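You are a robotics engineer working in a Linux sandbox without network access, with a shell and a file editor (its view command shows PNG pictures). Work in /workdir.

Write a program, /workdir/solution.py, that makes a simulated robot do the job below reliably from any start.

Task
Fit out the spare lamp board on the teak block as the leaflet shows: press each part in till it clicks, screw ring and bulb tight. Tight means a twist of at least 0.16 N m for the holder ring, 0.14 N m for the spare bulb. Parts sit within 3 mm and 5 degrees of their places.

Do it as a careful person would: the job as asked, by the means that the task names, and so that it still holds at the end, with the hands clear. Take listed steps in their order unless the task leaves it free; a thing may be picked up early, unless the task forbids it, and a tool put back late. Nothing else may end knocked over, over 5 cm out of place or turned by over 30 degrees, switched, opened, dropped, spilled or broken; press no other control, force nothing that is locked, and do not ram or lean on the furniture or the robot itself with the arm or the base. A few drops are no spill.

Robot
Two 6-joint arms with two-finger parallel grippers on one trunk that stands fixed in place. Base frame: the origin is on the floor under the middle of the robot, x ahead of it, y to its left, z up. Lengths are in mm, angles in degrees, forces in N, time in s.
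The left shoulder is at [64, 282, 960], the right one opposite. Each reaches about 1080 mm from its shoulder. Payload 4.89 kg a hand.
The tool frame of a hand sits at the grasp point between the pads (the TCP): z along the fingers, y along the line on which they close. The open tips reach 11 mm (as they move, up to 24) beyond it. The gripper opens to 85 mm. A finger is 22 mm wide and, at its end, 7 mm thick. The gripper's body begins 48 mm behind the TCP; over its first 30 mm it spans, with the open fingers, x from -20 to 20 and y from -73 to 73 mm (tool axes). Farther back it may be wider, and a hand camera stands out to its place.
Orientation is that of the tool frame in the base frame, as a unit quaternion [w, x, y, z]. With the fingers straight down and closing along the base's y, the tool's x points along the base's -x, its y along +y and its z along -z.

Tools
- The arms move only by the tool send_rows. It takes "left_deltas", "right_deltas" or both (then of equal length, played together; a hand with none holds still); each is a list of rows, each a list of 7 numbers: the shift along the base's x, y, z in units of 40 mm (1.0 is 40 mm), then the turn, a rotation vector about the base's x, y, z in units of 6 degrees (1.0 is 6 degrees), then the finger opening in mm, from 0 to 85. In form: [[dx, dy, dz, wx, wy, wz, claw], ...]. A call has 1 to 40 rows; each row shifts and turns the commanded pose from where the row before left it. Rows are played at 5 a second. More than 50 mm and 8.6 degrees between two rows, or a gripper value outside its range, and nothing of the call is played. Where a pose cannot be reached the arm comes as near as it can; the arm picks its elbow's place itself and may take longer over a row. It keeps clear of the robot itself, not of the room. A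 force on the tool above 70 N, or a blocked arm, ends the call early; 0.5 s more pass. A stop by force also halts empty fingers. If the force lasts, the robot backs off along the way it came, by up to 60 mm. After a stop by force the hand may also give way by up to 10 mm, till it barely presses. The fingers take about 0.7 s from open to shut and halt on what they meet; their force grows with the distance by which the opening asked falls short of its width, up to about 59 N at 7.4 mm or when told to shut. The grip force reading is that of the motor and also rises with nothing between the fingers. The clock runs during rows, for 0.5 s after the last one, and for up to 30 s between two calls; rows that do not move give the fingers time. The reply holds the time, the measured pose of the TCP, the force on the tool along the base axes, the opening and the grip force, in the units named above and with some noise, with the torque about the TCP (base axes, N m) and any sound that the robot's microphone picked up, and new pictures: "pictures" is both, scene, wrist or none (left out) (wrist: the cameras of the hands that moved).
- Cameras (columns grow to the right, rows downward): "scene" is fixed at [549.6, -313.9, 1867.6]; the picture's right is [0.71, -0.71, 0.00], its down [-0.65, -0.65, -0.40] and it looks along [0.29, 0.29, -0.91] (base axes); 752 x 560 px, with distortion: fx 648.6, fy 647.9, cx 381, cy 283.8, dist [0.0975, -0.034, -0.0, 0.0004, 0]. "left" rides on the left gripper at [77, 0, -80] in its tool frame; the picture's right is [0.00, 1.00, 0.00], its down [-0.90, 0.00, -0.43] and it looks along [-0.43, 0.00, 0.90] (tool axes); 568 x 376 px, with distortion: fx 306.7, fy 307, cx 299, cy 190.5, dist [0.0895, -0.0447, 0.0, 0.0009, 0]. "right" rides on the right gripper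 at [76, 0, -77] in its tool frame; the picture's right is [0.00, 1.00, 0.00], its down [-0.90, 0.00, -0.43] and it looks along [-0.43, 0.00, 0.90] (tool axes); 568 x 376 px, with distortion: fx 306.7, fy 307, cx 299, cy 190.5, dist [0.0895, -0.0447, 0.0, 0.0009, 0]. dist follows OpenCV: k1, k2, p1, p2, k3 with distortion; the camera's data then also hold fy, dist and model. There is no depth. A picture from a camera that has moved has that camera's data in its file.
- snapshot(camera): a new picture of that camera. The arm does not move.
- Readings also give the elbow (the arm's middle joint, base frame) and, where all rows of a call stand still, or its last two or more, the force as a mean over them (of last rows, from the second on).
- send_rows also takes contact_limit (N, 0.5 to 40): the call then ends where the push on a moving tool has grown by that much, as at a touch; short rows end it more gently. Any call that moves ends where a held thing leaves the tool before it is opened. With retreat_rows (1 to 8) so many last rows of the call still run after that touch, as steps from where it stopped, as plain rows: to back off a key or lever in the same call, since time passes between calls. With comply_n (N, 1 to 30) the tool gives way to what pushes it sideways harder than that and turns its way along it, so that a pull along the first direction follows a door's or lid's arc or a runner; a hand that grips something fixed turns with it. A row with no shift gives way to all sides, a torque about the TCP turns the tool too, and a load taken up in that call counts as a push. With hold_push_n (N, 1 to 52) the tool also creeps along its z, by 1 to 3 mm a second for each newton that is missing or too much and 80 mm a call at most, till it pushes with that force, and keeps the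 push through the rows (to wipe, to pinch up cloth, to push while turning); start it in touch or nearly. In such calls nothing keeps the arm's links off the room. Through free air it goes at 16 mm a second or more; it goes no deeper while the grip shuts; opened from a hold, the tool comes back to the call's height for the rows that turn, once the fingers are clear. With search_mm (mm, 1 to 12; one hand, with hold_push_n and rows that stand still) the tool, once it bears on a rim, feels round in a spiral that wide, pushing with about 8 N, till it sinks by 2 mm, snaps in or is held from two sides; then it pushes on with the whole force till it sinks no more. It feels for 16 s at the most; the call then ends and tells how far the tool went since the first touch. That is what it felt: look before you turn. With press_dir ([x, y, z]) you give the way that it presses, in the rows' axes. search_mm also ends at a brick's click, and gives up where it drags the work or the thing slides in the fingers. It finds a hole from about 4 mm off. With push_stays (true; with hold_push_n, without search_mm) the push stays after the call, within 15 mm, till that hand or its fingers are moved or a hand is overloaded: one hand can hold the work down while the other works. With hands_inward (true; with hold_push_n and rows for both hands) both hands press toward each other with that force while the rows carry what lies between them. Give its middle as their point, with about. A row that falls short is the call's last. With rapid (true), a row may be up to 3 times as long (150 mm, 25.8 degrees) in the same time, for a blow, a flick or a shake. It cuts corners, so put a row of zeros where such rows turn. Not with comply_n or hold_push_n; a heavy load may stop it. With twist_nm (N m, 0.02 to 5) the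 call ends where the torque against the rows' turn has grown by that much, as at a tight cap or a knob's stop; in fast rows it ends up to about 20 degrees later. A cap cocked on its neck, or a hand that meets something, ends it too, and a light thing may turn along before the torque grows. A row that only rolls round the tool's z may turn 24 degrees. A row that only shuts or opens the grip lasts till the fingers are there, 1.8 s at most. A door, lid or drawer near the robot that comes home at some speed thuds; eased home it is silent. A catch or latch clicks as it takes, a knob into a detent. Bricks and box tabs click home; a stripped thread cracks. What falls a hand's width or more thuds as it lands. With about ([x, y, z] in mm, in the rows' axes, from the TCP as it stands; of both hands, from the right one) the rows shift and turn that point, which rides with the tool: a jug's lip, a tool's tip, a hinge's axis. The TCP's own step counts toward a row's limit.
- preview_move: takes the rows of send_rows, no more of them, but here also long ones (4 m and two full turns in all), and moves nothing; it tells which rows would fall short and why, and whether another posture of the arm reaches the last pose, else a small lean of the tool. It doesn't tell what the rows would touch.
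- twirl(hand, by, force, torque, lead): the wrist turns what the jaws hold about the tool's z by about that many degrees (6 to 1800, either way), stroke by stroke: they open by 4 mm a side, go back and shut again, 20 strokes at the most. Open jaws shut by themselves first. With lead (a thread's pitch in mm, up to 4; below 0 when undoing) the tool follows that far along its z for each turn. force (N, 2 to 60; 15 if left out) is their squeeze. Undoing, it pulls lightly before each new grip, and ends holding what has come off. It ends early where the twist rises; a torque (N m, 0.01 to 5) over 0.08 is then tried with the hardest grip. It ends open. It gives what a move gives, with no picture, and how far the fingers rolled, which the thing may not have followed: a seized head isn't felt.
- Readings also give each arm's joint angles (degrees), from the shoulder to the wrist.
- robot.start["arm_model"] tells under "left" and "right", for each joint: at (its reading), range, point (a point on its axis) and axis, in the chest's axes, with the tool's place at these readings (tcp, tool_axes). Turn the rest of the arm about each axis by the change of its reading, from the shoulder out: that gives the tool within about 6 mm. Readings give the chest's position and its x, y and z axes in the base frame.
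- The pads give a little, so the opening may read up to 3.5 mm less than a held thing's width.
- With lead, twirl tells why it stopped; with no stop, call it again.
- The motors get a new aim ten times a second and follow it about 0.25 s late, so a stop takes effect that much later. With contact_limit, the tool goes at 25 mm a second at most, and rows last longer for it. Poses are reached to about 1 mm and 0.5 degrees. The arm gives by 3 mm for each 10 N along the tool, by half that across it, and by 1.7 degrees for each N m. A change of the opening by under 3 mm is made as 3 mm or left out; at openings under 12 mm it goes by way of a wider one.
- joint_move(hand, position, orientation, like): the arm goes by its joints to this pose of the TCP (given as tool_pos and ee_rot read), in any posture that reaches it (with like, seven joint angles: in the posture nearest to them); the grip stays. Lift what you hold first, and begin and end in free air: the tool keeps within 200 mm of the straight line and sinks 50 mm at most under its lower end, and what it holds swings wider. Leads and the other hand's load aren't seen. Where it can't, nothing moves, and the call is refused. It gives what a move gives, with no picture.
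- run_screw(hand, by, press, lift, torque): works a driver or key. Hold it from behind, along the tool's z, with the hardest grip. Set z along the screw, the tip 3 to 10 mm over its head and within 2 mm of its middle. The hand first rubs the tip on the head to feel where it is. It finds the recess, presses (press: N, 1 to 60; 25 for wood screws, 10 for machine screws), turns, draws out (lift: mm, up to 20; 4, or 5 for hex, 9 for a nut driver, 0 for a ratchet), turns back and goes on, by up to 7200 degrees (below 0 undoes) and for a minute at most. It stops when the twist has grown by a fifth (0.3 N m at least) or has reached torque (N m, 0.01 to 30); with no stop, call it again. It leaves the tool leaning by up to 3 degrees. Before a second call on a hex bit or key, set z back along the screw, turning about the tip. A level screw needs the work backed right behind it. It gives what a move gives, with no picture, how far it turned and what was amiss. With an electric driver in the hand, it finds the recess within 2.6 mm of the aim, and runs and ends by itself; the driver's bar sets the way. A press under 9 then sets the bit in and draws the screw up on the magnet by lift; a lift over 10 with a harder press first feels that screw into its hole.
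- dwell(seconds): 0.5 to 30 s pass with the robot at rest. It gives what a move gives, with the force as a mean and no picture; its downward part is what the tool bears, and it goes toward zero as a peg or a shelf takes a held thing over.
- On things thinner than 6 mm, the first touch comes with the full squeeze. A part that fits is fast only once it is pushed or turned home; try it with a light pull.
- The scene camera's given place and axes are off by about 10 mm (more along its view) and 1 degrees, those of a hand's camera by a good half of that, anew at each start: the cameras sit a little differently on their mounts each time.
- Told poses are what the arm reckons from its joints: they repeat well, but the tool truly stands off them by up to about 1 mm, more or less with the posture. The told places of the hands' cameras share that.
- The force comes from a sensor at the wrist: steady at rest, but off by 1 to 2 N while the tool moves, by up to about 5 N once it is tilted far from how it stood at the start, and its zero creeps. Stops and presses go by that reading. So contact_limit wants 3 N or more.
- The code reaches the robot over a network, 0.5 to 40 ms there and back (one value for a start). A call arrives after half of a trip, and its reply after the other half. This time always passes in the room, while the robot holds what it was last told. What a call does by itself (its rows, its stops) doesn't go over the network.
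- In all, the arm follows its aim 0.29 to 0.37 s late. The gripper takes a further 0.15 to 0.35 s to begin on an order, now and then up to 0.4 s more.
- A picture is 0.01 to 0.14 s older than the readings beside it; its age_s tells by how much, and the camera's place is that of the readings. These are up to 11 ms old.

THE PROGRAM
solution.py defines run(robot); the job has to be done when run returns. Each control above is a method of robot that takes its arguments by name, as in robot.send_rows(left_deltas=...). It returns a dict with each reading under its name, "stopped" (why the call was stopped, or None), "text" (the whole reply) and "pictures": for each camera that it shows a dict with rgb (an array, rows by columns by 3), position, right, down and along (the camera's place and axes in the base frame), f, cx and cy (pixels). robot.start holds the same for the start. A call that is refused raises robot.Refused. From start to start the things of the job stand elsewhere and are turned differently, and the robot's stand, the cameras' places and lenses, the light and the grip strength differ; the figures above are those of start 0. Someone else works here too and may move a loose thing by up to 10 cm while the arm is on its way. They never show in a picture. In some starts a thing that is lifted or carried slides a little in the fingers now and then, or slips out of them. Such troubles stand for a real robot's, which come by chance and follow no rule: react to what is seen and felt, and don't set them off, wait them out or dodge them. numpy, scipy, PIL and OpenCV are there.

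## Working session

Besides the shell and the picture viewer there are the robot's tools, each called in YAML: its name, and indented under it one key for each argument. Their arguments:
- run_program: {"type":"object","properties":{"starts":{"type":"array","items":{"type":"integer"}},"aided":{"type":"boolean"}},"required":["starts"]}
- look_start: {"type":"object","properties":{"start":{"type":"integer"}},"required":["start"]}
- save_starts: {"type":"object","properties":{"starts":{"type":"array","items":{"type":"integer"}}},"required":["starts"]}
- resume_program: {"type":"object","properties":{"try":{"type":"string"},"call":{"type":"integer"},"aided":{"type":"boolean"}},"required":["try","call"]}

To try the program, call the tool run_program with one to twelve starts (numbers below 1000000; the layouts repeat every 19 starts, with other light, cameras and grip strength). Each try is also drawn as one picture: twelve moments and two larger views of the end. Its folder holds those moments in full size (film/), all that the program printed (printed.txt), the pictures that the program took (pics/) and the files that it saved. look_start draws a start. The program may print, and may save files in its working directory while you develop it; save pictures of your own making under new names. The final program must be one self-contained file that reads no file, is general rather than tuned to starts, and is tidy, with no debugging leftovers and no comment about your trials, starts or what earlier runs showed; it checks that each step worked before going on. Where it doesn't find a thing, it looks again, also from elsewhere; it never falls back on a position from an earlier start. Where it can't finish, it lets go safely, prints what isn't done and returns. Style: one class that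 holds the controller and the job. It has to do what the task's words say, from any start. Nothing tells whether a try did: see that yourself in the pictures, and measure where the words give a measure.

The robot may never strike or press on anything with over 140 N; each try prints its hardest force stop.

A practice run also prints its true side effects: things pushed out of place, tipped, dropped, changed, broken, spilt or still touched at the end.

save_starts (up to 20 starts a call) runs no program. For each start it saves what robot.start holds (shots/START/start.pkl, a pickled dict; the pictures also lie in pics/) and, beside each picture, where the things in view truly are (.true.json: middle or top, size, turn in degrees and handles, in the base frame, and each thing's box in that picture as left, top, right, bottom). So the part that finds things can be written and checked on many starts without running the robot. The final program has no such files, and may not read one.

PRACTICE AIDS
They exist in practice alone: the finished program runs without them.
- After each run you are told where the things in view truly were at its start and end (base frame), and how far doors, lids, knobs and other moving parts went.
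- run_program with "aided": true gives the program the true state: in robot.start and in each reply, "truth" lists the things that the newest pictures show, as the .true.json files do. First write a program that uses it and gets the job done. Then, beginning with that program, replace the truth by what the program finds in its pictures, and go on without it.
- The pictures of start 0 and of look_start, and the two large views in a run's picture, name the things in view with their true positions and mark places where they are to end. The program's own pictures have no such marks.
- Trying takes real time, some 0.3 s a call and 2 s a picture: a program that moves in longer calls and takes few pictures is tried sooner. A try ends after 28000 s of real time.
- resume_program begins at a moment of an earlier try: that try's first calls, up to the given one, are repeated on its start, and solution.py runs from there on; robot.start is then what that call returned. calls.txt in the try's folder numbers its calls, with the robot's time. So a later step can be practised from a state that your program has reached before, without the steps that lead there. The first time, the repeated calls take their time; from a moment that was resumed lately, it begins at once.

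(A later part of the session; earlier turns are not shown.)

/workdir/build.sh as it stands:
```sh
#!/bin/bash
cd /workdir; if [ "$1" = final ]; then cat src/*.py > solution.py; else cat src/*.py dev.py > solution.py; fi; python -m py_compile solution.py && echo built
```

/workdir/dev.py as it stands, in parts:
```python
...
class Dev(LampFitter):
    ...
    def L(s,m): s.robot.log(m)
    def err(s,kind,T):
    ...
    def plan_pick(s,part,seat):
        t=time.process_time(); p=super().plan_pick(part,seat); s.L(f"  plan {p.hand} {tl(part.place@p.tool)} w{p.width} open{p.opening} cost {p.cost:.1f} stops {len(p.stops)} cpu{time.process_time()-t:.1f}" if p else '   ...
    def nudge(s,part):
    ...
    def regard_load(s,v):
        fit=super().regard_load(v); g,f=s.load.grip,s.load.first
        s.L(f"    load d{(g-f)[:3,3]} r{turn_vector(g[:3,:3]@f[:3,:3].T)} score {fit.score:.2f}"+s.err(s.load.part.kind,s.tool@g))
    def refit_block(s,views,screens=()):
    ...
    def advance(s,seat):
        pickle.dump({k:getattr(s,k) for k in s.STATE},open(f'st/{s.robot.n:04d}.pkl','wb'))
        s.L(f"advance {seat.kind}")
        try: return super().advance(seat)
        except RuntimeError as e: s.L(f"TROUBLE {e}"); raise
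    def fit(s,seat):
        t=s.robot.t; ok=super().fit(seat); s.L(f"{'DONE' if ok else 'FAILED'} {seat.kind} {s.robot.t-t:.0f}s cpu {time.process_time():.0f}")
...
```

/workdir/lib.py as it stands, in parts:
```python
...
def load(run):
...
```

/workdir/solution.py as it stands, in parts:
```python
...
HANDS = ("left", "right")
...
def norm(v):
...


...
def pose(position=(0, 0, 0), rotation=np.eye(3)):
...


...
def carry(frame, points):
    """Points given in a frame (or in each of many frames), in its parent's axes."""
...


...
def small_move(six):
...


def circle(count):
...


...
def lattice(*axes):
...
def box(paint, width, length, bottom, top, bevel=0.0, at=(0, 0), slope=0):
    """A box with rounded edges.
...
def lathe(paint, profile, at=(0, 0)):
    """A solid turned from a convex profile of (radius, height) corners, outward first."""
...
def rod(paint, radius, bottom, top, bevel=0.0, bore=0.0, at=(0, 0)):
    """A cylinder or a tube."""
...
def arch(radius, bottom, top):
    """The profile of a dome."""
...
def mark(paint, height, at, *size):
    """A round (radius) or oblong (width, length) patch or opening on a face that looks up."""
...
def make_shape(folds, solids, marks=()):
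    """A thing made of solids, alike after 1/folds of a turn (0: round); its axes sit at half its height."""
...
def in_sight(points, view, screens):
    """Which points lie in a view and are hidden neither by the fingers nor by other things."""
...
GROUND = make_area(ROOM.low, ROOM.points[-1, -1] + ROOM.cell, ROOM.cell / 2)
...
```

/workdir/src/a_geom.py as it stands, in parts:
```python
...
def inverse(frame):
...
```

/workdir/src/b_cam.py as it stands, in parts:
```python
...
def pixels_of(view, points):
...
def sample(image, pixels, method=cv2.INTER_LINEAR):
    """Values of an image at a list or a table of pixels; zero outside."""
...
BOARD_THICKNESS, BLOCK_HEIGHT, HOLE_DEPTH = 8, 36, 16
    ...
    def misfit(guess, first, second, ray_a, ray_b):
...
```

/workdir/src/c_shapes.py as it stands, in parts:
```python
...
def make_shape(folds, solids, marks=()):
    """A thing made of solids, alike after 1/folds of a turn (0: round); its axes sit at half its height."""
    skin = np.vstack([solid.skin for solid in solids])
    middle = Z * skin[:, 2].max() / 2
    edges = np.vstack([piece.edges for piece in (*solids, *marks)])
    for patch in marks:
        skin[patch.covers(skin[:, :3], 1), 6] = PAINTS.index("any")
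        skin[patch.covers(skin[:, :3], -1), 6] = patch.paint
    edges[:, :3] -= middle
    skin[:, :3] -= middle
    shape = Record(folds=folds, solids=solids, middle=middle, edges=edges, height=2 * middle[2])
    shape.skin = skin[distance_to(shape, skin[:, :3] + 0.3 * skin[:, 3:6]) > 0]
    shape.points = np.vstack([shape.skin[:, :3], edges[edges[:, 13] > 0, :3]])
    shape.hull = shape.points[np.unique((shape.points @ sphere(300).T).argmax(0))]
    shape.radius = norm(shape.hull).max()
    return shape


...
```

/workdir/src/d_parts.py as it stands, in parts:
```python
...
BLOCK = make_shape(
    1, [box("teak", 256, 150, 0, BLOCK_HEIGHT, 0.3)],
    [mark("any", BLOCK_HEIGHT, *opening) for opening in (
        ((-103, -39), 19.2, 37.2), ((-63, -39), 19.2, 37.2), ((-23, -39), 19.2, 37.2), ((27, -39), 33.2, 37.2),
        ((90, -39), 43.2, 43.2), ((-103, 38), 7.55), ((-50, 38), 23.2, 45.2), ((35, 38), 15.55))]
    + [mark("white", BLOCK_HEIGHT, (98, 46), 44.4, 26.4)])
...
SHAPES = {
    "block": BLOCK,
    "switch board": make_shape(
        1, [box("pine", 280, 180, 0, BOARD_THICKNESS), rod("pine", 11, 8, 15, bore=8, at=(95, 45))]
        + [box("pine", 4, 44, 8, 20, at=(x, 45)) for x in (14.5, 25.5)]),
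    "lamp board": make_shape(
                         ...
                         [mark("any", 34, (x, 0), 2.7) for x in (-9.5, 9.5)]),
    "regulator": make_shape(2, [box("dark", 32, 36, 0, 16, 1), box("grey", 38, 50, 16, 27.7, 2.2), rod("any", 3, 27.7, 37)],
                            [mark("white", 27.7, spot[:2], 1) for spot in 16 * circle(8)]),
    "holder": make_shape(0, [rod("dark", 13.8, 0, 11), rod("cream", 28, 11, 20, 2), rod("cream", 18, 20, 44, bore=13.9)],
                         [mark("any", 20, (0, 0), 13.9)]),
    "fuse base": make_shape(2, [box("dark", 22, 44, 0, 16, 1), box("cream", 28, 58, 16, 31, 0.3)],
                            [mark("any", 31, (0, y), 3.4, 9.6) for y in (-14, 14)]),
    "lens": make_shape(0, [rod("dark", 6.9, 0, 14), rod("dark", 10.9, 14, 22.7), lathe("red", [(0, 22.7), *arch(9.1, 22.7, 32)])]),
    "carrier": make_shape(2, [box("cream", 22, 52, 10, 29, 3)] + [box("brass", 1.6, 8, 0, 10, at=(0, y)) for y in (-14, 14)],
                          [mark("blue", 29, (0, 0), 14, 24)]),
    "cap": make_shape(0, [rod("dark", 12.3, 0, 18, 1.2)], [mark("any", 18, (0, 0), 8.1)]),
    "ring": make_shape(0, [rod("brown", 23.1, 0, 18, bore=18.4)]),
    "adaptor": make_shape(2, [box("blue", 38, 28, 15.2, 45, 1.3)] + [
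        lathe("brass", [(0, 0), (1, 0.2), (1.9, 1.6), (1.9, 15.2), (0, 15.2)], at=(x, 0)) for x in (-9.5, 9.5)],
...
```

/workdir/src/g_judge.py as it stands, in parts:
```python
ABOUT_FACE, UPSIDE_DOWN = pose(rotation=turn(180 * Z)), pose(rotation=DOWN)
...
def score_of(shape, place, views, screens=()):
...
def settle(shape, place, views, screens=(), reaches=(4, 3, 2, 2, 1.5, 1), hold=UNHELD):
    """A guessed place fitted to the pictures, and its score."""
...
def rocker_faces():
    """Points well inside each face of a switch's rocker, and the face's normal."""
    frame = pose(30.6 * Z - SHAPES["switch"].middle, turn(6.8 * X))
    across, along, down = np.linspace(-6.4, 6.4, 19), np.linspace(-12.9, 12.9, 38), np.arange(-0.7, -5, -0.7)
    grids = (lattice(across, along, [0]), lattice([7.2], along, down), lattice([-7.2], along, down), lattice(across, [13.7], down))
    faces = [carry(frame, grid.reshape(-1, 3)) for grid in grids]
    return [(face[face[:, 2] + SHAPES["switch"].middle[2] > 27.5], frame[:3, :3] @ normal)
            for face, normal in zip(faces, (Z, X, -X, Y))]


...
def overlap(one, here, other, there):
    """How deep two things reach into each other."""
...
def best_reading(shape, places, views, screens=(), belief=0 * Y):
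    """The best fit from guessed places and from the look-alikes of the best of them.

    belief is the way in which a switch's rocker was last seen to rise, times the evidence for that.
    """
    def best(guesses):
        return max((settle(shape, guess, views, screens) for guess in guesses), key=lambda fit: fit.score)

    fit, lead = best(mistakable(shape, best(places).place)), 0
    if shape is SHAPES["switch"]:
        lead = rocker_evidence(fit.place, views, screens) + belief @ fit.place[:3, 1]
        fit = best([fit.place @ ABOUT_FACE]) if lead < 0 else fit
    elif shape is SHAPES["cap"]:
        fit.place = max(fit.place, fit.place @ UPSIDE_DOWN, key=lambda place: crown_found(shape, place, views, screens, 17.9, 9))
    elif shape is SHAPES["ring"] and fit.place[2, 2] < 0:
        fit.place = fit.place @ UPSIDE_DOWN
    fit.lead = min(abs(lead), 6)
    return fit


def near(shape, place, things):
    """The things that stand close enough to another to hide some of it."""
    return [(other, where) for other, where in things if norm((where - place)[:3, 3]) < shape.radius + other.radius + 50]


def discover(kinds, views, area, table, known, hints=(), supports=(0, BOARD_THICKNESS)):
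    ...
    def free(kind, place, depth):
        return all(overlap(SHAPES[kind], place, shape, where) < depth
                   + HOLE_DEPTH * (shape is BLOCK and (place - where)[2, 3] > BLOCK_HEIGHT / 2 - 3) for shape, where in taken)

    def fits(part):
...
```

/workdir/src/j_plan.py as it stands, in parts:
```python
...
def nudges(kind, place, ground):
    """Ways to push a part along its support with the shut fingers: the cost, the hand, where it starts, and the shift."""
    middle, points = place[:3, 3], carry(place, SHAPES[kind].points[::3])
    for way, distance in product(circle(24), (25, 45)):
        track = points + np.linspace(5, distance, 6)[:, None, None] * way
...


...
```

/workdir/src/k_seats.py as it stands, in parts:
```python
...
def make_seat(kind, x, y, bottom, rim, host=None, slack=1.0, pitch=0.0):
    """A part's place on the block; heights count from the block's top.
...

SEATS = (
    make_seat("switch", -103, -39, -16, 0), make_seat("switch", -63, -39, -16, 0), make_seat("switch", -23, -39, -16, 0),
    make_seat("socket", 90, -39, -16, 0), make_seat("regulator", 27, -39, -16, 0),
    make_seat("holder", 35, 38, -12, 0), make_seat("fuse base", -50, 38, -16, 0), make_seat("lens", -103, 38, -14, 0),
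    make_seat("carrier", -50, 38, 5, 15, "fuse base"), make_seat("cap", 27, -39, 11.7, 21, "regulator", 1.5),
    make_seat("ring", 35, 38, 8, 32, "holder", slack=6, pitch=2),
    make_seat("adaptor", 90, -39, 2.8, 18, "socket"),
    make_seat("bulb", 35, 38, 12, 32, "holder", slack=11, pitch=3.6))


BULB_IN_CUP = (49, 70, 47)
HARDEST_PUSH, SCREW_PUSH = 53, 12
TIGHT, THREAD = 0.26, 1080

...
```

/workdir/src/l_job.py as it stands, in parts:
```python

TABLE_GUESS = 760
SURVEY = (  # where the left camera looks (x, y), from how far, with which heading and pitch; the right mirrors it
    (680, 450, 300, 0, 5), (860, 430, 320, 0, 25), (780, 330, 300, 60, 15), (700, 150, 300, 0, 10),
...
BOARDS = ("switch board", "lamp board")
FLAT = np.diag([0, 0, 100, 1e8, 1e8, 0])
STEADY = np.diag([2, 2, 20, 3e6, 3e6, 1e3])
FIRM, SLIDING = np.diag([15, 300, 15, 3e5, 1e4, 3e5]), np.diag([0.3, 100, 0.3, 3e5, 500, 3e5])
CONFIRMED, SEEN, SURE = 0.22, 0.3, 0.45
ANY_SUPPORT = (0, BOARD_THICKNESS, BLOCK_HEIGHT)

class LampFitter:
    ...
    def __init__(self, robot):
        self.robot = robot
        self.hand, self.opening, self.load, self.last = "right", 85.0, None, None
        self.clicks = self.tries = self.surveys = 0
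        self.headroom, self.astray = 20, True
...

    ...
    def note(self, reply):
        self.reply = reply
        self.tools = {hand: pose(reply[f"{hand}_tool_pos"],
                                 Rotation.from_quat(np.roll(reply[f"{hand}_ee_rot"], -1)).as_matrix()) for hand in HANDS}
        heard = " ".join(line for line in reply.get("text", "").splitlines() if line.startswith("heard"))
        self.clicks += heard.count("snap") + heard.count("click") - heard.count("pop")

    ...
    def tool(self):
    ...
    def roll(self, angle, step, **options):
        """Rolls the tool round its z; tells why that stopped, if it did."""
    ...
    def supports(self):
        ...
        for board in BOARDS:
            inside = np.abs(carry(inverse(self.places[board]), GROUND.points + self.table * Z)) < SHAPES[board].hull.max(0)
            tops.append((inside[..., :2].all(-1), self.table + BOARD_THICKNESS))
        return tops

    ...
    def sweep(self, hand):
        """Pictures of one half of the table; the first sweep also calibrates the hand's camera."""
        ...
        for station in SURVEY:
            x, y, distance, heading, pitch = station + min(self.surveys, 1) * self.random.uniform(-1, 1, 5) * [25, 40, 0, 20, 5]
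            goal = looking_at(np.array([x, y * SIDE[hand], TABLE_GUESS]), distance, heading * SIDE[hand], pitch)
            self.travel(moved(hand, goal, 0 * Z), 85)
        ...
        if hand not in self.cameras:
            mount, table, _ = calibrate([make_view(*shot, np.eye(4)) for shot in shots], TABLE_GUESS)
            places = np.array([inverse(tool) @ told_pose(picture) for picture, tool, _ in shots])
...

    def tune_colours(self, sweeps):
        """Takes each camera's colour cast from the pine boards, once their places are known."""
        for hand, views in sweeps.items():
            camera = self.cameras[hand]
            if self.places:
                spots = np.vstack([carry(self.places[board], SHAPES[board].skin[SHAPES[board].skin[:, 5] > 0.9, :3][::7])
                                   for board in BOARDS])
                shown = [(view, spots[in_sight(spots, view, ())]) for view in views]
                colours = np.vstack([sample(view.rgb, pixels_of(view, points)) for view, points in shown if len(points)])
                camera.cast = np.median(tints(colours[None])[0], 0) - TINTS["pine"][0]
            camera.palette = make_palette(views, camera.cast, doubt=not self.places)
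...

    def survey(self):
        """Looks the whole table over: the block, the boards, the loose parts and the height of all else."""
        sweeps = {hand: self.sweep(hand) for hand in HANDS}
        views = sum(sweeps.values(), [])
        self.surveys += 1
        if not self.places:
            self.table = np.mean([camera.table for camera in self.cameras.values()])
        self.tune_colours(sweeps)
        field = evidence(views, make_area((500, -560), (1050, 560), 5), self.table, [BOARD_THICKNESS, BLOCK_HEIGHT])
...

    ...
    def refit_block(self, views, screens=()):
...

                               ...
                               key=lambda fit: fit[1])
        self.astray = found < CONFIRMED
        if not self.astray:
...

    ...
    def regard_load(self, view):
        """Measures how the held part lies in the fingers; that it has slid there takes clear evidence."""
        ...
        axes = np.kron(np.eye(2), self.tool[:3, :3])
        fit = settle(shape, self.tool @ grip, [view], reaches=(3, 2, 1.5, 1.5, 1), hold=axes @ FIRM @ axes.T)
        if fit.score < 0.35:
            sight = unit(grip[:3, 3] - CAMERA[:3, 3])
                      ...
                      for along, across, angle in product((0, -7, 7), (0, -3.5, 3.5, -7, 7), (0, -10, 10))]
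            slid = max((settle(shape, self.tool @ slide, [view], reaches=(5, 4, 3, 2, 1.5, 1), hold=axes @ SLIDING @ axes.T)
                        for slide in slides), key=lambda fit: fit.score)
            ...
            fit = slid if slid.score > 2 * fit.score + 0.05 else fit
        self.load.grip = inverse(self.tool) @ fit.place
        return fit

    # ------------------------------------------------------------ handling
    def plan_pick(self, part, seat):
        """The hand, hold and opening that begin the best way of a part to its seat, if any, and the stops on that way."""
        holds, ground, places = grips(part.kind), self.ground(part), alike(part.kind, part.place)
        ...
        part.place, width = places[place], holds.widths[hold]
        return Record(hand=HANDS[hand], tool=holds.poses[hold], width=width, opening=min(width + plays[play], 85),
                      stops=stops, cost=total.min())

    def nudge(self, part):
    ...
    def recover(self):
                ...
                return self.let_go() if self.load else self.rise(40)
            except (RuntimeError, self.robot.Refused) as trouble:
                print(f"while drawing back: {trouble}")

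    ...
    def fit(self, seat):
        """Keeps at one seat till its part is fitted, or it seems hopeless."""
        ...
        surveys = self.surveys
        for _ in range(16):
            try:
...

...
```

```bash
cd /workdir && python - <<'EOF'
p='src/l_job.py'; s=open(p).read()
s=s.replace("self.astray = found < CONFIRMED","self.astray = found < max(SEEN - 0.02 * (1 + self.tries), CONFIRMED)")
s=s.replace("        self.load.grip = inverse(self.tool) @ fit.place\n        return fit\n","        self.load.grip = inverse(self.tool) @ fit.place\n")
s=s.replace("""opening=min(width + plays[play], 85),
                      stops=stops, cost=total.min())""","""stops=stops,
                      opening=min(width + plays[play], 85))""")
s=s.replace("for _ in range(16):","for _ in range(20):")
s=s.replace("except (RuntimeError, self.robot.Refused) as trouble:","except self.troubles as trouble:")
s=s.replace("        self.robot = robot\n","        self.robot = robot\n        self.troubles = (RuntimeError, ValueError, IndexError, robot.Refused)\n")
open(p,'w').write(s)
p='dev.py'; s=open(p).read()
s=s.replace("fit=super().regard_load(v); g","super().regard_load(v); g").replace("score {fit.score:.2f}\"+s.err(s.load","score {score_of(SHAPES[s.load.part.kind],s.tool@g,[v]):.2f}\"+s.err(s.load").replace(" cost {p.cost:.1f}","")
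s=s.replace("except RuntimeError as e: s.L(f\"TROUBLE {e}\"); raise","except RuntimeError as e: s.L(f\"TROUBLE {e}\"); raise\n        except Exception: s.L('CRASH '+traceback.format_exc()); raise")
open(p,'w').write(s)
EOF
awk 'length>120{print FILENAME":"FNR": "length}' src/*.py; sed -n 75,150p src/b_cam.py; cat src/f_find.py src/h_height.py
```

```text
src/d_parts.py:25: 124
src/d_parts.py:27: 121
src/d_parts.py:31: 131
src/d_parts.py:32: 125
src/g_judge.py:57: 131
src/g_judge.py:124: 129
src/g_judge.py:133: 121
src/g_judge.py:148: 126
src/j_plan.py:120: 122
src/k_seats.py:15: 121
src/l_job.py:41: 121
src/l_job.py:162: 123
src/l_job.py:191: 128
src/l_job.py:207: 121
src/l_job.py:210: 121
src/l_job.py:319: 124
src/l_job.py:329: 122
    return detail / np.sqrt(smooth(detail ** 2, 2 * scale) + 1e-4) * valid


def table_matches(views, table, search):
    """Spots of the table's pattern that two views share: (view, view, ray, ray)."""
    step, half = 1.25, 14
    grid = lattice(np.arange(400, 1150, step), np.arange(-750, 750, step), [table])[:, :, 0]
    flats = []
    for view in views:
        pixels = pixels_of(view, grid)
        valid = sample(view.free, pixels, cv2.INTER_NEAREST)
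        inner = cv2.erode(valid, np.ones((2 * half + 1,) * 2, np.uint8))
        flats.append((texture(sample(view.rgb, pixels), valid.astype(np.float32), 5), inner))
    rim = half + search
    spots = lattice(np.arange(rim, grid.shape[0] - rim, 20), np.arange(rim, grid.shape[1] - rim, 20))
    spots = spots.reshape(-1, 2).astype(int)
    matches = []
    for a, b in combinations(range(len(views)), 2):
        pairs = []
        for i, j in spots[(flats[a][1] & flats[b][1])[tuple(spots.T)] > 0]:
            likeness = cv2.matchTemplate(flats[b][0][i - rim:i + rim + 1, j - rim:j + rim + 1],
                                         flats[a][0][i - half:i + half + 1, j - half:j + half + 1],
                                         cv2.TM_CCOEFF_NORMED)
            _, best, _, (v, u) = cv2.minMaxLoc(likeness)
            if best < 0.7 or min(u, v) < 1 or max(u, v) >= 2 * search:
                continue
            peak = likeness[u - 1:u + 2, v - 1:v + 2]
            mixed = (peak[0, 2] + peak[2, 0] - peak[0, 0] - peak[2, 2]) / 4
            curve = np.array([[2 * best - peak[0, 1] - peak[2, 1], mixed],
                              [mixed, 2 * best - peak[1, 0] - peak[1, 2]]])
            if np.linalg.eigvalsh(curve)[0] > 0.04:
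                fine = np.linalg.solve(curve, [peak[2, 1] - peak[0, 1], peak[1, 2] - peak[1, 0]]) / 2
                pairs.append((grid[i, j], grid[i, j] + step * np.r_[fine + (u, v) - search, 0]))
        if pairs:
            ends = [rays(views[k], pixels_of(views[k], p)) for k, p in zip((a, b), np.swapaxes(pairs, 0, 1))]
            matches += [(a, b, *two) for two in zip(*ends)]
    return [np.array(column) for column in zip(*matches)]


def calibrate(views, table):
    """How one hand's camera sits on its mount, and the table's height, from overlapping views."""
    told = np.array([view.told for view in views])
    levels = np.array([0, BOARD_THICKNESS, BLOCK_HEIGHT])

    def misfit(guess, first, second, ray_a, ray_b):
        frames = told @ small_move(guess[:6])
        spots = []
        for index, ray in ((first, ray_a), (second, ray_b)):
            eye, way = frames[index, :3, 3], dot(frames[index, :3, :3], ray[:, None])
            reach = (guess[6] + levels[:, None] - eye[:, 2]) / way[:, 2]
            spots.append(eye[:, :2] + way[:, :2] * reach[..., None])
        apart = spots[0] - spots[1]
        return apart[norm(apart).argmin(0), np.arange(len(first))]

    def solve(guess, matches, scale):
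        def residuals(trial):
            apart = misfit(trial, *matches) / scale
            square = dot(apart, apart)[:, None] + 1e-9
            return np.r_[(apart * np.sqrt(np.log1p(square) / square)).ravel(), trial[:3] / 10, trial[3:6],
                         (trial[6] - table) / 10]
        return least_squares(residuals, guess, x_scale=[1, 1, 1, 0.2, 0.2, 0.2, 1], ftol=1e-4)

    guess = np.r_[np.zeros(6), table]
    for search, scales in ((20, (6, 2, 0.7)), (6, (0.7, 0.4))):
        matches = table_matches(views, guess[6], search)
        fits = []
        for lift in (0, -BOARD_THICKNESS, BOARD_THICKNESS):
            trial = guess + lift * np.eye(7)[6]
            for scale in scales:
                fit = solve(trial, matches, scale)
                trial = fit.x
            fits.append(fit)
        guess = min(fits, key=lambda fit: fit.cost).x
        for view in views:
            view.pose = view.told @ small_move(guess[:6])
    return small_move(guess[:6]), guess[6], norm(misfit(guess, *matches))


# ---------------------------------------------------------------- finding things

TINTS = {  # warmth, greenness and brightness of each paint, and their scatter
    "white": ((0.05, 0.02, 5.24), (0.05, 0.02, 0.32)), "cream": ((0.21, 0.06, 5.06), (0.06, 0.02, 0.32)),
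    "grey": ((-0.02, 0.0, 4.8), (0.04, 0.02, 0.3)), "dark": ((0.1, 0.01, 3.9), (0.13, 0.03, 0.42)),
    "red": ((1.25, -0.45, 4.16), (0.38, 0.17, 0.4)), "blue": ((-0.78, -0.05, 4.55), (0.28, 0.06, 0.4)),
    "brown": ((0.61, -0.03, 3.99), (0.17, 0.05, 0.55)), "teak": ((0.61, -0.02, 4.55), (0.22, 0.04, 0.35)),
    "pine": ((0.47, 0.07, 4.8), (0.14, 0.03, 0.28)), "brass": ((0.8, 0.18, 4.4), (0.28, 0.08, 0.5))}
TINT_START, TINT_STEP, TINT_BINS = np.float32([-1.6, -1, 2.5]), np.float32([0.04, 0.02, 0.15]), (95, 80, 22)
HEADINGS = 6
LEVELS = np.r_[0:72:4, 72:130:10]


def tints(rgb):
    """Warmth, greenness and brightness of colours."""
    return cv2.transform(np.log(rgb.astype(np.float32) + 12),
                         np.float32([[1, 0, -1], [-1 / 2, 1, -1 / 2], [1 / 3, 1 / 3, 1 / 3]]))


def tint_bins(rgb):
    bins = ((tints(rgb) - TINT_START) / TINT_STEP).astype(int)
    return np.ravel_multi_index(np.moveaxis(bins, -1, 0), TINT_BINS, mode="clip")


def make_palette(views, cast=(0, 0, 0), doubt=0.0):
    """For each tint, how much more it speaks for each paint than for the room at large (0 to 1)."""
    room = sum(np.bincount(tint_bins(cv2.blur(view.rgb, (2, 2)))[view.free > 0], minlength=np.prod(TINT_BINS))
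               for view in views).reshape(TINT_BINS)
    room = ndimage.gaussian_filter(room / room.sum(), 1.2) + 0.3 / room.size
    tint = TINT_START + TINT_STEP * (lattice(*map(np.arange, TINT_BINS)) + 0.5) - cast
    palette = np.zeros((room.size, len(PAINTS)), np.float32)
    for paint, (middle, scatter) in TINTS.items():
        off = (tint - middle) / np.hypot(scatter, doubt * np.array([0.1, 0.03, 0.3]))
        density = (1 + dot(off, off) / 4) ** -3.5
        density /= density.sum()
        palette[:, PAINTS.index(paint)] = (density / (density + room)).ravel()
    return palette


def make_area(low, high, cell):
    """A grid over a rectangle of the table."""
    points = lattice(np.arange(low[0], high[0], cell), np.arange(low[1], high[1], cell), [0])[:, :, 0]
    return Record(low=np.array(low[:2], float), cell=cell, points=points, size=points.shape[:2])


def from_above(view, area, level, fine=1):
    """A view laid onto a level plane: the pixels for each cell of an area, or for parts of cells."""
    rows, columns = area.size
    spots = lattice(*[low + area.cell * ((np.arange(-1, count // 8 + 2) + 0.5) * 8 - 0.5)
                      for low, count in zip(area.low, area.size)], [level])[:, :, 0]
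    pixels = cv2.resize(pixels_of(view, spots).astype(np.float32), None, fx=8 * fine, fy=8 * fine)
    return pixels[8 * fine:(8 + rows) * fine, 8 * fine:(8 + columns) * fine]


def clues(view, area, table):
    """Paint and edge evidence of one view, laid onto the table, and where it holds."""
    rim = 12 * area.cell
    corners = rays(view, lattice([0, view.rgb.shape[1]], [0, view.rgb.shape[0]])) @ view.pose[:3, :3].T
    corners = view.pose[:3, 3] + corners * (view.pose[2, 3] - table) / np.maximum(-corners[:, 2:], 0.3)
    low = np.maximum(corners[:, :2].min(0), area.low - rim)
    high = np.minimum(corners[:, :2].max(0), area.points[-1, -1, :2] + rim)
    if (high - low).min() < rim:
        return None
    patch = make_area(low, high, area.cell)
    pixels = from_above(view, patch, table, 2)
    image = sample(cv2.GaussianBlur(view.rgb, (0, 0), area.cell / 4), pixels)
    valid = cv2.erode(sample(view.free, pixels, cv2.INTER_NEAREST), np.ones((5, 5), np.uint8))
    slope_y, slope_x = contrast(Record(rgb=image))
    layers = list(np.moveaxis(view.palette[tint_bins(image)][..., :-1], -1, 0))
    for cos, sin, _ in circle(2 * HEADINGS)[:HEADINGS].tolist():
        steep, aslant = norm(slope_x * cos + slope_y * sin), norm(slope_y * cos - slope_x * sin)
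        strength = np.maximum(steep - 1.2 * aslant - 0.008, 0) / (steep + 0.04)
        layers.append(cv2.dilate(cv2.blur(strength, (3, 3)), np.ones((3, 3), np.uint8)))
    layers = [cv2.resize(layer * valid, patch.size[::-1], interpolation=cv2.INTER_AREA)
              for layer in (*layers, np.ones(valid.shape, np.float32))]
    return Record(eye=view.pose[:3, 3], low=patch.low, layers=np.dstack(layers))


def evidence(views, area, table, levels):
    """The views' mean evidence for each paint and edge heading, at each level over an area."""
    found = [clue for clue in (clues(view, area, table) for view in views) if clue]
    volume = np.zeros((len(levels), len(PAINTS) - 1 + HEADINGS, *area.size), np.uint8)
    for k, level in enumerate(levels):
        total = np.zeros((*area.size, volume.shape[1] + 1), np.float32)
        for clue in found:
            scale = 1 - level / (clue.eye[2] - table)
            start = (clue.eye[:2] + (clue.low - clue.eye[:2]) * scale - area.low) / area.cell
            first = np.maximum(start, 0).astype(int)
            last = np.minimum(start + scale * np.array(clue.layers.shape[:2]), area.size).astype(int)
            if scale > 0.3 and (last > first).all():
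                matrix = np.c_[scale * np.eye(2), (start - first)[::-1]]
                total[first[0]:last[0], first[1]:last[1]] += cv2.warpAffine(clue.layers, matrix, (last - first)[::-1])
        volume[k] = np.moveaxis(total[..., :-1] * (255 / (total[..., -1:] + 0.3)), -1, 0)
    return Record(volume=volume, area=area, table=table, levels=np.array(levels))


@lru_cache
def templates(kind):
    """For each way that a thing may lie: its rotations, and points that show from above with what they show."""
    shape, out = SHAPES[kind], []
    large = shape.radius > 100
    if large:
        ups = [Z]
    elif shape.folds == 0:
        ups = turn(np.outer(np.arange(0, 181, 18), Y)) @ Z
    else:
        ups = [unit(up) for up in product((0, 1, -1, 2, -2), repeat=3) if max(np.abs(up)) == 2 and 0 in up
               and (shape.folds == 1 or up[:2] >= (0, 0))]
    for up in ups:
        line, skin = outline(shape, 600 * up), facing_skin(shape, 600 * up, 60 if large else 24)
        chosen = evenly(line.weights, 120 if large else 32)
        turns = 120 if large else 1 if shape.folds == 0 and abs(up[2]) > 0.99 else 20
        frames = pose(-(shape.hull @ up).min() * Z,
                      turn(np.outer(np.arange(turns) * 360 / turns, Z)) @ turn(swing(up, Z)))
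        normals = line.normals[chosen] @ np.swapaxes(frames[:, :3, :3], 1, 2)
        headings = np.round(np.arctan2(normals[..., 1], normals[..., 0]) / np.pi * HEADINGS) % HEADINGS
        out.append(Record(frames=frames, points=carry(frames, np.vstack([skin[:, :3], line.points[chosen]])),
                          channels=table_of(skin[:, 6], len(PAINTS) - 1 + headings).astype(int)))
    return out


def candidates(kind, field, count, supports=(0,)):
    """The spots where a thing's templates fit the evidence best, each with its likeliest places."""
    area, shape = field.area, SHAPES[kind]
    rim = int(shape.radius / area.cell) + 2
    volume = np.pad(field.volume, [(0, 0), (0, 0), (rim, rim), (rim, rim)])
    rows, columns = area.size
    ways = list(product(templates(kind), supports))
    scores, turns = np.zeros((2, len(ways), rows, columns), np.uint8)
    for way, (template, support) in enumerate(ways):
        layers = np.abs(template.points[..., 2:] + support - field.levels).argmin(-1)
        cells = np.round(template.points[..., :2] / area.cell).astype(int) + rim
        totals = np.zeros((len(cells), rows, columns), np.uint16)
        for total, spots in zip(totals, np.dstack([layers, template.channels, cells]).tolist()):
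            for layer, channel, i, j in spots:
                total += volume[layer, channel, i:i + rows, j:j + columns]
        scores[way], turns[way] = totals.max(0) / layers.shape[1], totals.argmax(0)
    best = scores.max(0).astype(np.float32) + scores.mean(0) / 256
    peaks = np.argwhere(best == ndimage.maximum_filter(best, 9))
    spots = []
    for peak in peaks[np.argsort(-best[tuple(peaks.T)])[:count]]:
        low = np.maximum(peak - 4, 0)
        near = scores[:, low[0]:peak[0] + 5, low[1]:peak[1] + 5]
        places = []
        for way in np.argsort(-near.max((1, 2)).astype(int))[:8]:
            i, j = low + np.unravel_index(near[way].argmax(), near.shape[1:])
            template, support = ways[way]
            places.append(shifted(template.frames[turns[way, i, j]], area.points[i, j] + (field.table + support) * Z))
        spots.append(places)
    return spots


# ---------------------------------------------------------------- the height of everything on the table

ROOM = make_area((300, -840), (1300, 840), 4.0)
HEIGHTS = np.r_[0:40:4, 40:96:8, 96:160:12]


def mismatch_volume(views, table):
    """For each cell and height, how much the views disagree that a surface lies there, and how many see it."""
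    looks = []
    for view in views:
        tint = tints(cv2.GaussianBlur(view.rgb, (0, 0), 1.3)) - np.float32(view.cast)
        detail = tint[..., 2] - cv2.GaussianBlur(tint[..., 2], (0, 0), 6)
        looks.append(np.dstack([tint[..., 0] * 0.5, tint[..., 1], detail, view.free.astype(np.float32)]))
    cost, count = np.zeros((2, *ROOM.size, len(HEIGHTS)), np.float32)
    for k, height in enumerate(HEIGHTS):
        flats = [sample(look, from_above(view, ROOM, table + height)) for view, look in zip(views, looks)]
        valid = [(flat[..., 3] > 0.99).astype(np.float32) for flat in flats]
        seen = sum(valid)
        mean = sum(flat * ok[..., None] for flat, ok in zip(flats, valid)) / np.maximum(seen, 1)[..., None]
        off = sum(np.minimum(cv2.transform(cv2.absdiff(flat, mean), np.float32([[1, 1, 1, 0]])), 0.2) * ok
                  for flat, ok in zip(flats, valid))
        cost[..., k], count[..., k] = cv2.blur((off + 0.08) / np.maximum(seen, 1), (3, 3)), seen
    return cost, count


def smoothed_choice(cost, step, jump):
    """The best height of each cell where changes between neighbours cost something."""
    total = np.zeros_like(cost)
    for axis, way in product((0, 1), (1, -1)):
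        source, sums = (np.moveaxis(volume, axis, 0)[::way] for volume in (cost, total))
        run = np.zeros_like(source[0])
        for line, out in zip(source, sums):
            run -= run.min(-1, keepdims=True)
            best = np.minimum(run, jump)
            best[:, 1:] = np.minimum(best[:, 1:], run[:, :-1] + step)
            best[:, :-1] = np.minimum(best[:, :-1], run[:, 1:] + step)
            run = line + best
            out += run
    return total.argmin(-1)


def stamp(heights, area, shape, place):
    """Raises a height map to the top of a thing."""
    points = carry(place, shape.points)
    cells = np.round((points[:, :2] - area.low) / area.cell).astype(int)
    inside = ((cells >= 0) & (cells < area.size)).all(1)
    np.maximum.at(heights, tuple(cells[inside].T), points[inside, 2])


def disc(radius):
    steps = np.arange(-int(radius), int(radius) + 1)
    return (norm(lattice(steps, steps)) <= radius).astype(np.uint8)


def room_heights(views, table, known):
    """The height of all but the known things, and where the table is bare.

    What the views do not settle behind the table's front edge is taken to rise steeply.
    """
    cost, count = mismatch_volume(views, table)
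    choice = smoothed_choice(cost, 0.02, 0.15)
    misfit, seen = (np.take_along_axis(volume, choice[..., None], 2)[..., 0] for volume in (cost, count))
    heights, sure = HEIGHTS[choice].astype(np.float32), (seen >= 2) & (misfit < 0.1)
    covered = np.zeros(ROOM.size, np.float32)
    for thing in known:
        stamp(covered, ROOM, *thing)
    covered = cv2.dilate(covered, disc(6)) > 0
    top = ndimage.binary_opening(sure & (heights <= 4), disc(2))
    behind = np.maximum.accumulate(top | covered)
    bare = top & (heights == 0)
    heights = cv2.morphologyEx(heights * (sure & behind & ~covered), cv2.MORPH_OPEN, disc(2))
    settled = ndimage.binary_closing(sure | covered | ~behind, disc(4)) | ~behind
    settled = ndimage.binary_opening(settled, disc(3)) | ~behind
    for i in range(1, len(heights)):
        rising = ~settled[i] | (heights[i - 1] > 150)
        heights[i, rising] = np.minimum(heights[i - 1, rising] + 2.5 * ROOM.cell, 300)
    return heights, bare
```

```bash
cd /workdir && python - <<'EOF'
def edit(p,*pairs):
    s=open(p).read()
    for a,b in pairs:
        assert s.count(a)==1,(p,a,s.count(a)); s=s.replace(a,b)
    open(p,'w').write(s)
edit('src/b_cam.py',
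 ("    return small_move(guess[:6]), guess[6], norm(misfit(guess, *matches))","    return small_move(guess[:6]), guess[6]"),
 ("    return [np.array(column) for column in zip(*matches)]","""    if len(matches) < 20:
        raise RuntimeError("the pictures have too little in common to calibrate the camera")
    return [np.array(column) for column in zip(*matches)]"""))
edit('src/d_parts.py',
 ("""    "regulator": make_shape(2, [box("dark", 32, 36, 0, 16, 1), box("grey", 38, 50, 16, 27.7, 2.2), rod("any", 3, 27.7, 37)],
                            [mark("white", 27.7, spot[:2], 1) for spot in 16 * circle(8)]),
    "holder": make_shape(0, [rod("dark", 13.8, 0, 11), rod("cream", 28, 11, 20, 2), rod("cream", 18, 20, 44, bore=13.9)],
                         [mark("any", 20, (0, 0), 13.9)]),
""","""    "regulator": make_shape(
        2, [box("dark", 32, 36, 0, 16, 1), box("grey", 38, 50, 16, 27.7, 2.2), rod("any", 3, 27.7, 37)],
        [mark("white", 27.7, spot[:2], 1) for spot in 16 * circle(8)]),
    "holder": make_shape(
        0, [rod("dark", 13.8, 0, 11), rod("cream", 28, 11, 20, 2), rod("cream", 18, 20, 44, bore=13.9)],
        [mark("any", 20, (0, 0), 13.9)]),
"""),
 ("""    "lens": make_shape(0, [rod("dark", 6.9, 0, 14), rod("dark", 10.9, 14, 22.7), lathe("red", [(0, 22.7), *arch(9.1, 22.7, 32)])]),
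    "carrier": make_shape(2, [box("cream", 22, 52, 10, 29, 3)] + [box("brass", 1.6, 8, 0, 10, at=(0, y)) for y in (-14, 14)],
                          [mark("blue", 29, (0, 0), 14, 24)]),
""","""    "lens": make_shape(
        0, [rod("dark", 6.9, 0, 14), rod("dark", 10.9, 14, 22.7), lathe("red", [(0, 22.7), *arch(9.1, 22.7, 32)])]),
    "carrier": make_shape(
        2, [box("cream", 22, 52, 10, 29, 3)] + [box("brass", 1.6, 8, 0, 10, at=(0, y)) for y in (-14, 14)],
        [mark("blue", 29, (0, 0), 14, 24)]),
"""))
edit('src/g_judge.py',
 ("""lattice([-7.2], along, down), lattice(across, [13.7], down))""","""lattice([-7.2], along, down),
             lattice(across, [13.7], down))"""),
 ("""fit.place = max(fit.place, fit.place @ UPSIDE_DOWN, key=lambda""","""fit.place = max(fit.place, fit.place @ UPSIDE_DOWN,
                        key=lambda"""),
 ("""    return [(other, where) for other, where in things if norm((where - place)[:3, 3]) <""","""    return [(other, where) for other, where in things
            if norm((where - place)[:3, 3]) <"""),
 ("""        return all(overlap(SHAPES[kind], place, shape, where) < depth
                   + HOLE_DEPTH * (shape is BLOCK and (place - where)[2, 3] > BLOCK_HEIGHT / 2 - 3) for shape, where in taken)""",
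 """        return all(overlap(SHAPES[kind], place, shape, where)
                   < depth + HOLE_DEPTH * (shape is BLOCK and (place - where)[2, 3] > BLOCK_HEIGHT / 2 - 3)
                   for shape, where in taken)"""))
edit('src/j_plan.py',
 ('''"""Ways to push a part along its support with the shut fingers: the cost, the hand, where it starts, and the shift."""''',
  '''"""Ways to push a part along its support with the shut fingers: cost, hand, starting pose and shift."""'''))
edit('src/k_seats.py',
 ("""    make_seat("switch", -103, -39, -16, 0), make_seat("switch", -63, -39, -16, 0), make_seat("switch", -23, -39, -16, 0),
    make_seat("socket", 90, -39, -16, 0), make_seat("regulator", 27, -39, -16, 0),
    make_seat("holder", 35, 38, -12, 0), make_seat("fuse base", -50, 38, -16, 0), make_seat("lens", -103, 38, -14, 0),
    make_seat("carrier", -50, 38, 5, 15, "fuse base"), make_seat("cap", 27, -39, 11.7, 21, "regulator", 1.5),
""","""    *(make_seat("switch", x, -39, -16, 0) for x in (-103, -63, -23)),
    make_seat("socket", 90, -39, -16, 0),
    make_seat("regulator", 27, -39, -16, 0),
    make_seat("holder", 35, 38, -12, 0),
    make_seat("fuse base", -50, 38, -16, 0),
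    make_seat("lens", -103, 38, -14, 0),
    make_seat("carrier", -50, 38, 5, 15, "fuse base"),
    make_seat("cap", 27, -39, 11.7, 21, "regulator", slack=1.5),
"""),("SEATS = (\n","SEATS = (  # in the leaflet's order\n"),("pitch=3.6))\n\n\nBULB_IN_CUP = (49, 70, 47)\nHARDEST_PUSH, SCREW_PUSH = 53, 12\nTIGHT, THREAD = 0.26, 1080",
 "pitch=3.6))\nBULB_IN_CUP = (49, 70, 47)  # in the lamp parts board's axes\nHARDEST_PUSH, SCREW_PUSH = 53, 12  # N\nTIGHT = 0.26  # N m, with a margin over what the job asks\nTHREAD = 1080  # degrees from loose to tight"))
edit('src/l_job.py',
 ("""        self.tools = {hand: pose(reply[f"{hand}_tool_pos"],
                                 Rotation.from_quat(np.roll(reply[f"{hand}_ee_rot"], -1)).as_matrix()) for hand in HANDS}
""","""        self.tools = {hand: pose(reply[f"{hand}_tool_pos"],
                                 Rotation.from_quat(np.roll(reply[f"{hand}_ee_rot"], -1)).as_matrix())
                      for hand in HANDS}
"""),
 ("""            inside = np.abs(carry(inverse(self.places[board]), GROUND.points + self.table * Z)) < SHAPES[board].hull.max(0)
            tops.append((inside[..., :2].all(-1), self.table + BOARD_THICKNESS))
""","""            spots = carry(inverse(self.places[board]), GROUND.points + self.table * Z)
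            tops.append(((np.abs(spots) < SHAPES[board].hull.max(0))[..., :2].all(-1), self.table + BOARD_THICKNESS))
"""),
 ("""            x, y, distance, heading, pitch = station + min(self.surveys, 1) * self.random.uniform(-1, 1, 5) * [25, 40, 0, 20, 5]
""","""            elsewhere = (self.surveys > 1) * self.random.uniform(-1, 1, 5) * [25, 40, 0, 20, 5]
            x, y, distance, heading, pitch = station + elsewhere
"""),
 ("mount, table, _ = calibrate","mount, table = calibrate"),
 ("""        sweeps = {hand: self.sweep(hand) for hand in HANDS}
        views = sum(sweeps.values(), [])
        self.surveys += 1
""","""        self.surveys += 1
        sweeps = {hand: self.sweep(hand) for hand in HANDS}
        views = sum(sweeps.values(), [])
"""),
 ("""        for hand, views in sweeps.items():
            camera = self.cameras[hand]
            if self.places:
                spots = np.vstack([carry(self.places[board], SHAPES[board].skin[SHAPES[board].skin[:, 5] > 0.9, :3][::7])
                                   for board in BOARDS])
                shown = [(view, spots[in_sight(spots, view, ())]) for view in views]
                colours = np.vstack([sample(view.rgb, pixels_of(view, points)) for view, points in shown if len(points)])
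""","""        for hand, views in sweeps.items():
            camera = self.cameras[hand]
            if self.places:
                skins = [(self.places[board], SHAPES[board].skin) for board in BOARDS]
                tops = np.vstack([carry(place, skin[skin[:, 5] > 0.9, :3][::7]) for place, skin in skins])
                shown = [(view, tops[in_sight(tops, view, ())]) for view in views]
                colours = np.vstack([sample(view.rgb, pixels_of(view, spots)) for view, spots in shown if len(spots)])
"""),
 ("""        fit = settle(shape, self.tool @ grip, [view], reaches=(3, 2, 1.5, 1.5, 1), hold=axes @ FIRM @ axes.T)
""","""        firm, sliding = axes @ FIRM @ axes.T, axes @ SLIDING @ axes.T
        fit = settle(shape, self.tool @ grip, [view], reaches=(3, 2, 1.5, 1.5, 1), hold=firm)
"""),("hold=axes @ SLIDING @ axes.T)","hold=sliding)"),
 ('''"""The hand, hold and opening that begin the best way of a part to its seat, if any, and the stops on that way."""''',
  '''"""The hand, hold and opening that begin a part's best way to its seat, if any, and the stops on it."""'''),
 ('''TABLE_GUESS = 760
''','''TABLE_GUESS = 760  # only the starting value for measuring the table's height
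'''),
 ('''FLAT = np.diag([0, 0, 100, 1e8, 1e8, 0])
STEADY = np.diag([2, 2, 20, 3e6, 3e6, 1e3])
FIRM, SLIDING = np.diag([15, 300, 15, 3e5, 1e4, 3e5]), np.diag([0.3, 100, 0.3, 3e5, 500, 3e5])
CONFIRMED, SEEN, SURE = 0.22, 0.3, 0.45
''','''FLAT = np.diag([0, 0, 100, 1e8, 1e8, 0])  # weights of a given place: for a thing that lies flat on the table,
STEADY = np.diag([2, 2, 20, 3e6, 3e6, 1e3])  # for the block once it is measured,
FIRM = np.diag([15, 300, 15, 3e5, 1e4, 3e5])  # for a part in the fingers (in the tool's axes),
SLIDING = np.diag([0.3, 100, 0.3, 3e5, 500, 3e5])  # and for one that may have slid there
CONFIRMED, SEEN, SURE = 0.22, 0.3, 0.45  # scores of a fit
'''))
EOF
./build.sh final; awk 'length>120{print FILENAME":"FNR": "length}' src/*.py; python - <<'EOF'
import ast,re,collections
s=open('/workdir/solution.py').read(); t=ast.parse(s)
names=[n.name for n in ast.walk(t) if isinstance(n,ast.FunctionDef)]+[x.id for n in t.body if isinstance(n,ast.Assign) for tt in n.targets for x in ast.walk(tt) if isinstance(x,ast.Name)]
print([n for n in names if len(re.findall(r'\b'+n+r'\b',s))<2])
attrs=collections.Counter(re.findall(r'\.(\w+)',s)); kws={k.arg for n in ast.walk(t) if isinstance(n,ast.Call) and getattr(n.func,'id','')=='Record' for k in n.keywords}
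print([k for k in kws if not attrs[k]]); print(len(s.splitlines()))
EOF
./build.sh
```

```text
built
['__init__']
['height']
2035
built
```

```bash
cd /workdir && sed -i 's/edges=edges, height=2 \* middle\[2\])/edges=edges)/' src/c_shapes.py && grep -c "\.height" src/*.py dev.py | grep -v ":0"; ./build.sh; du -sh runs; df -h /workdir | tail -1
```

```text
built
3.5G	runs
/dev/vda        252G  4.9G   77G   6% /
```

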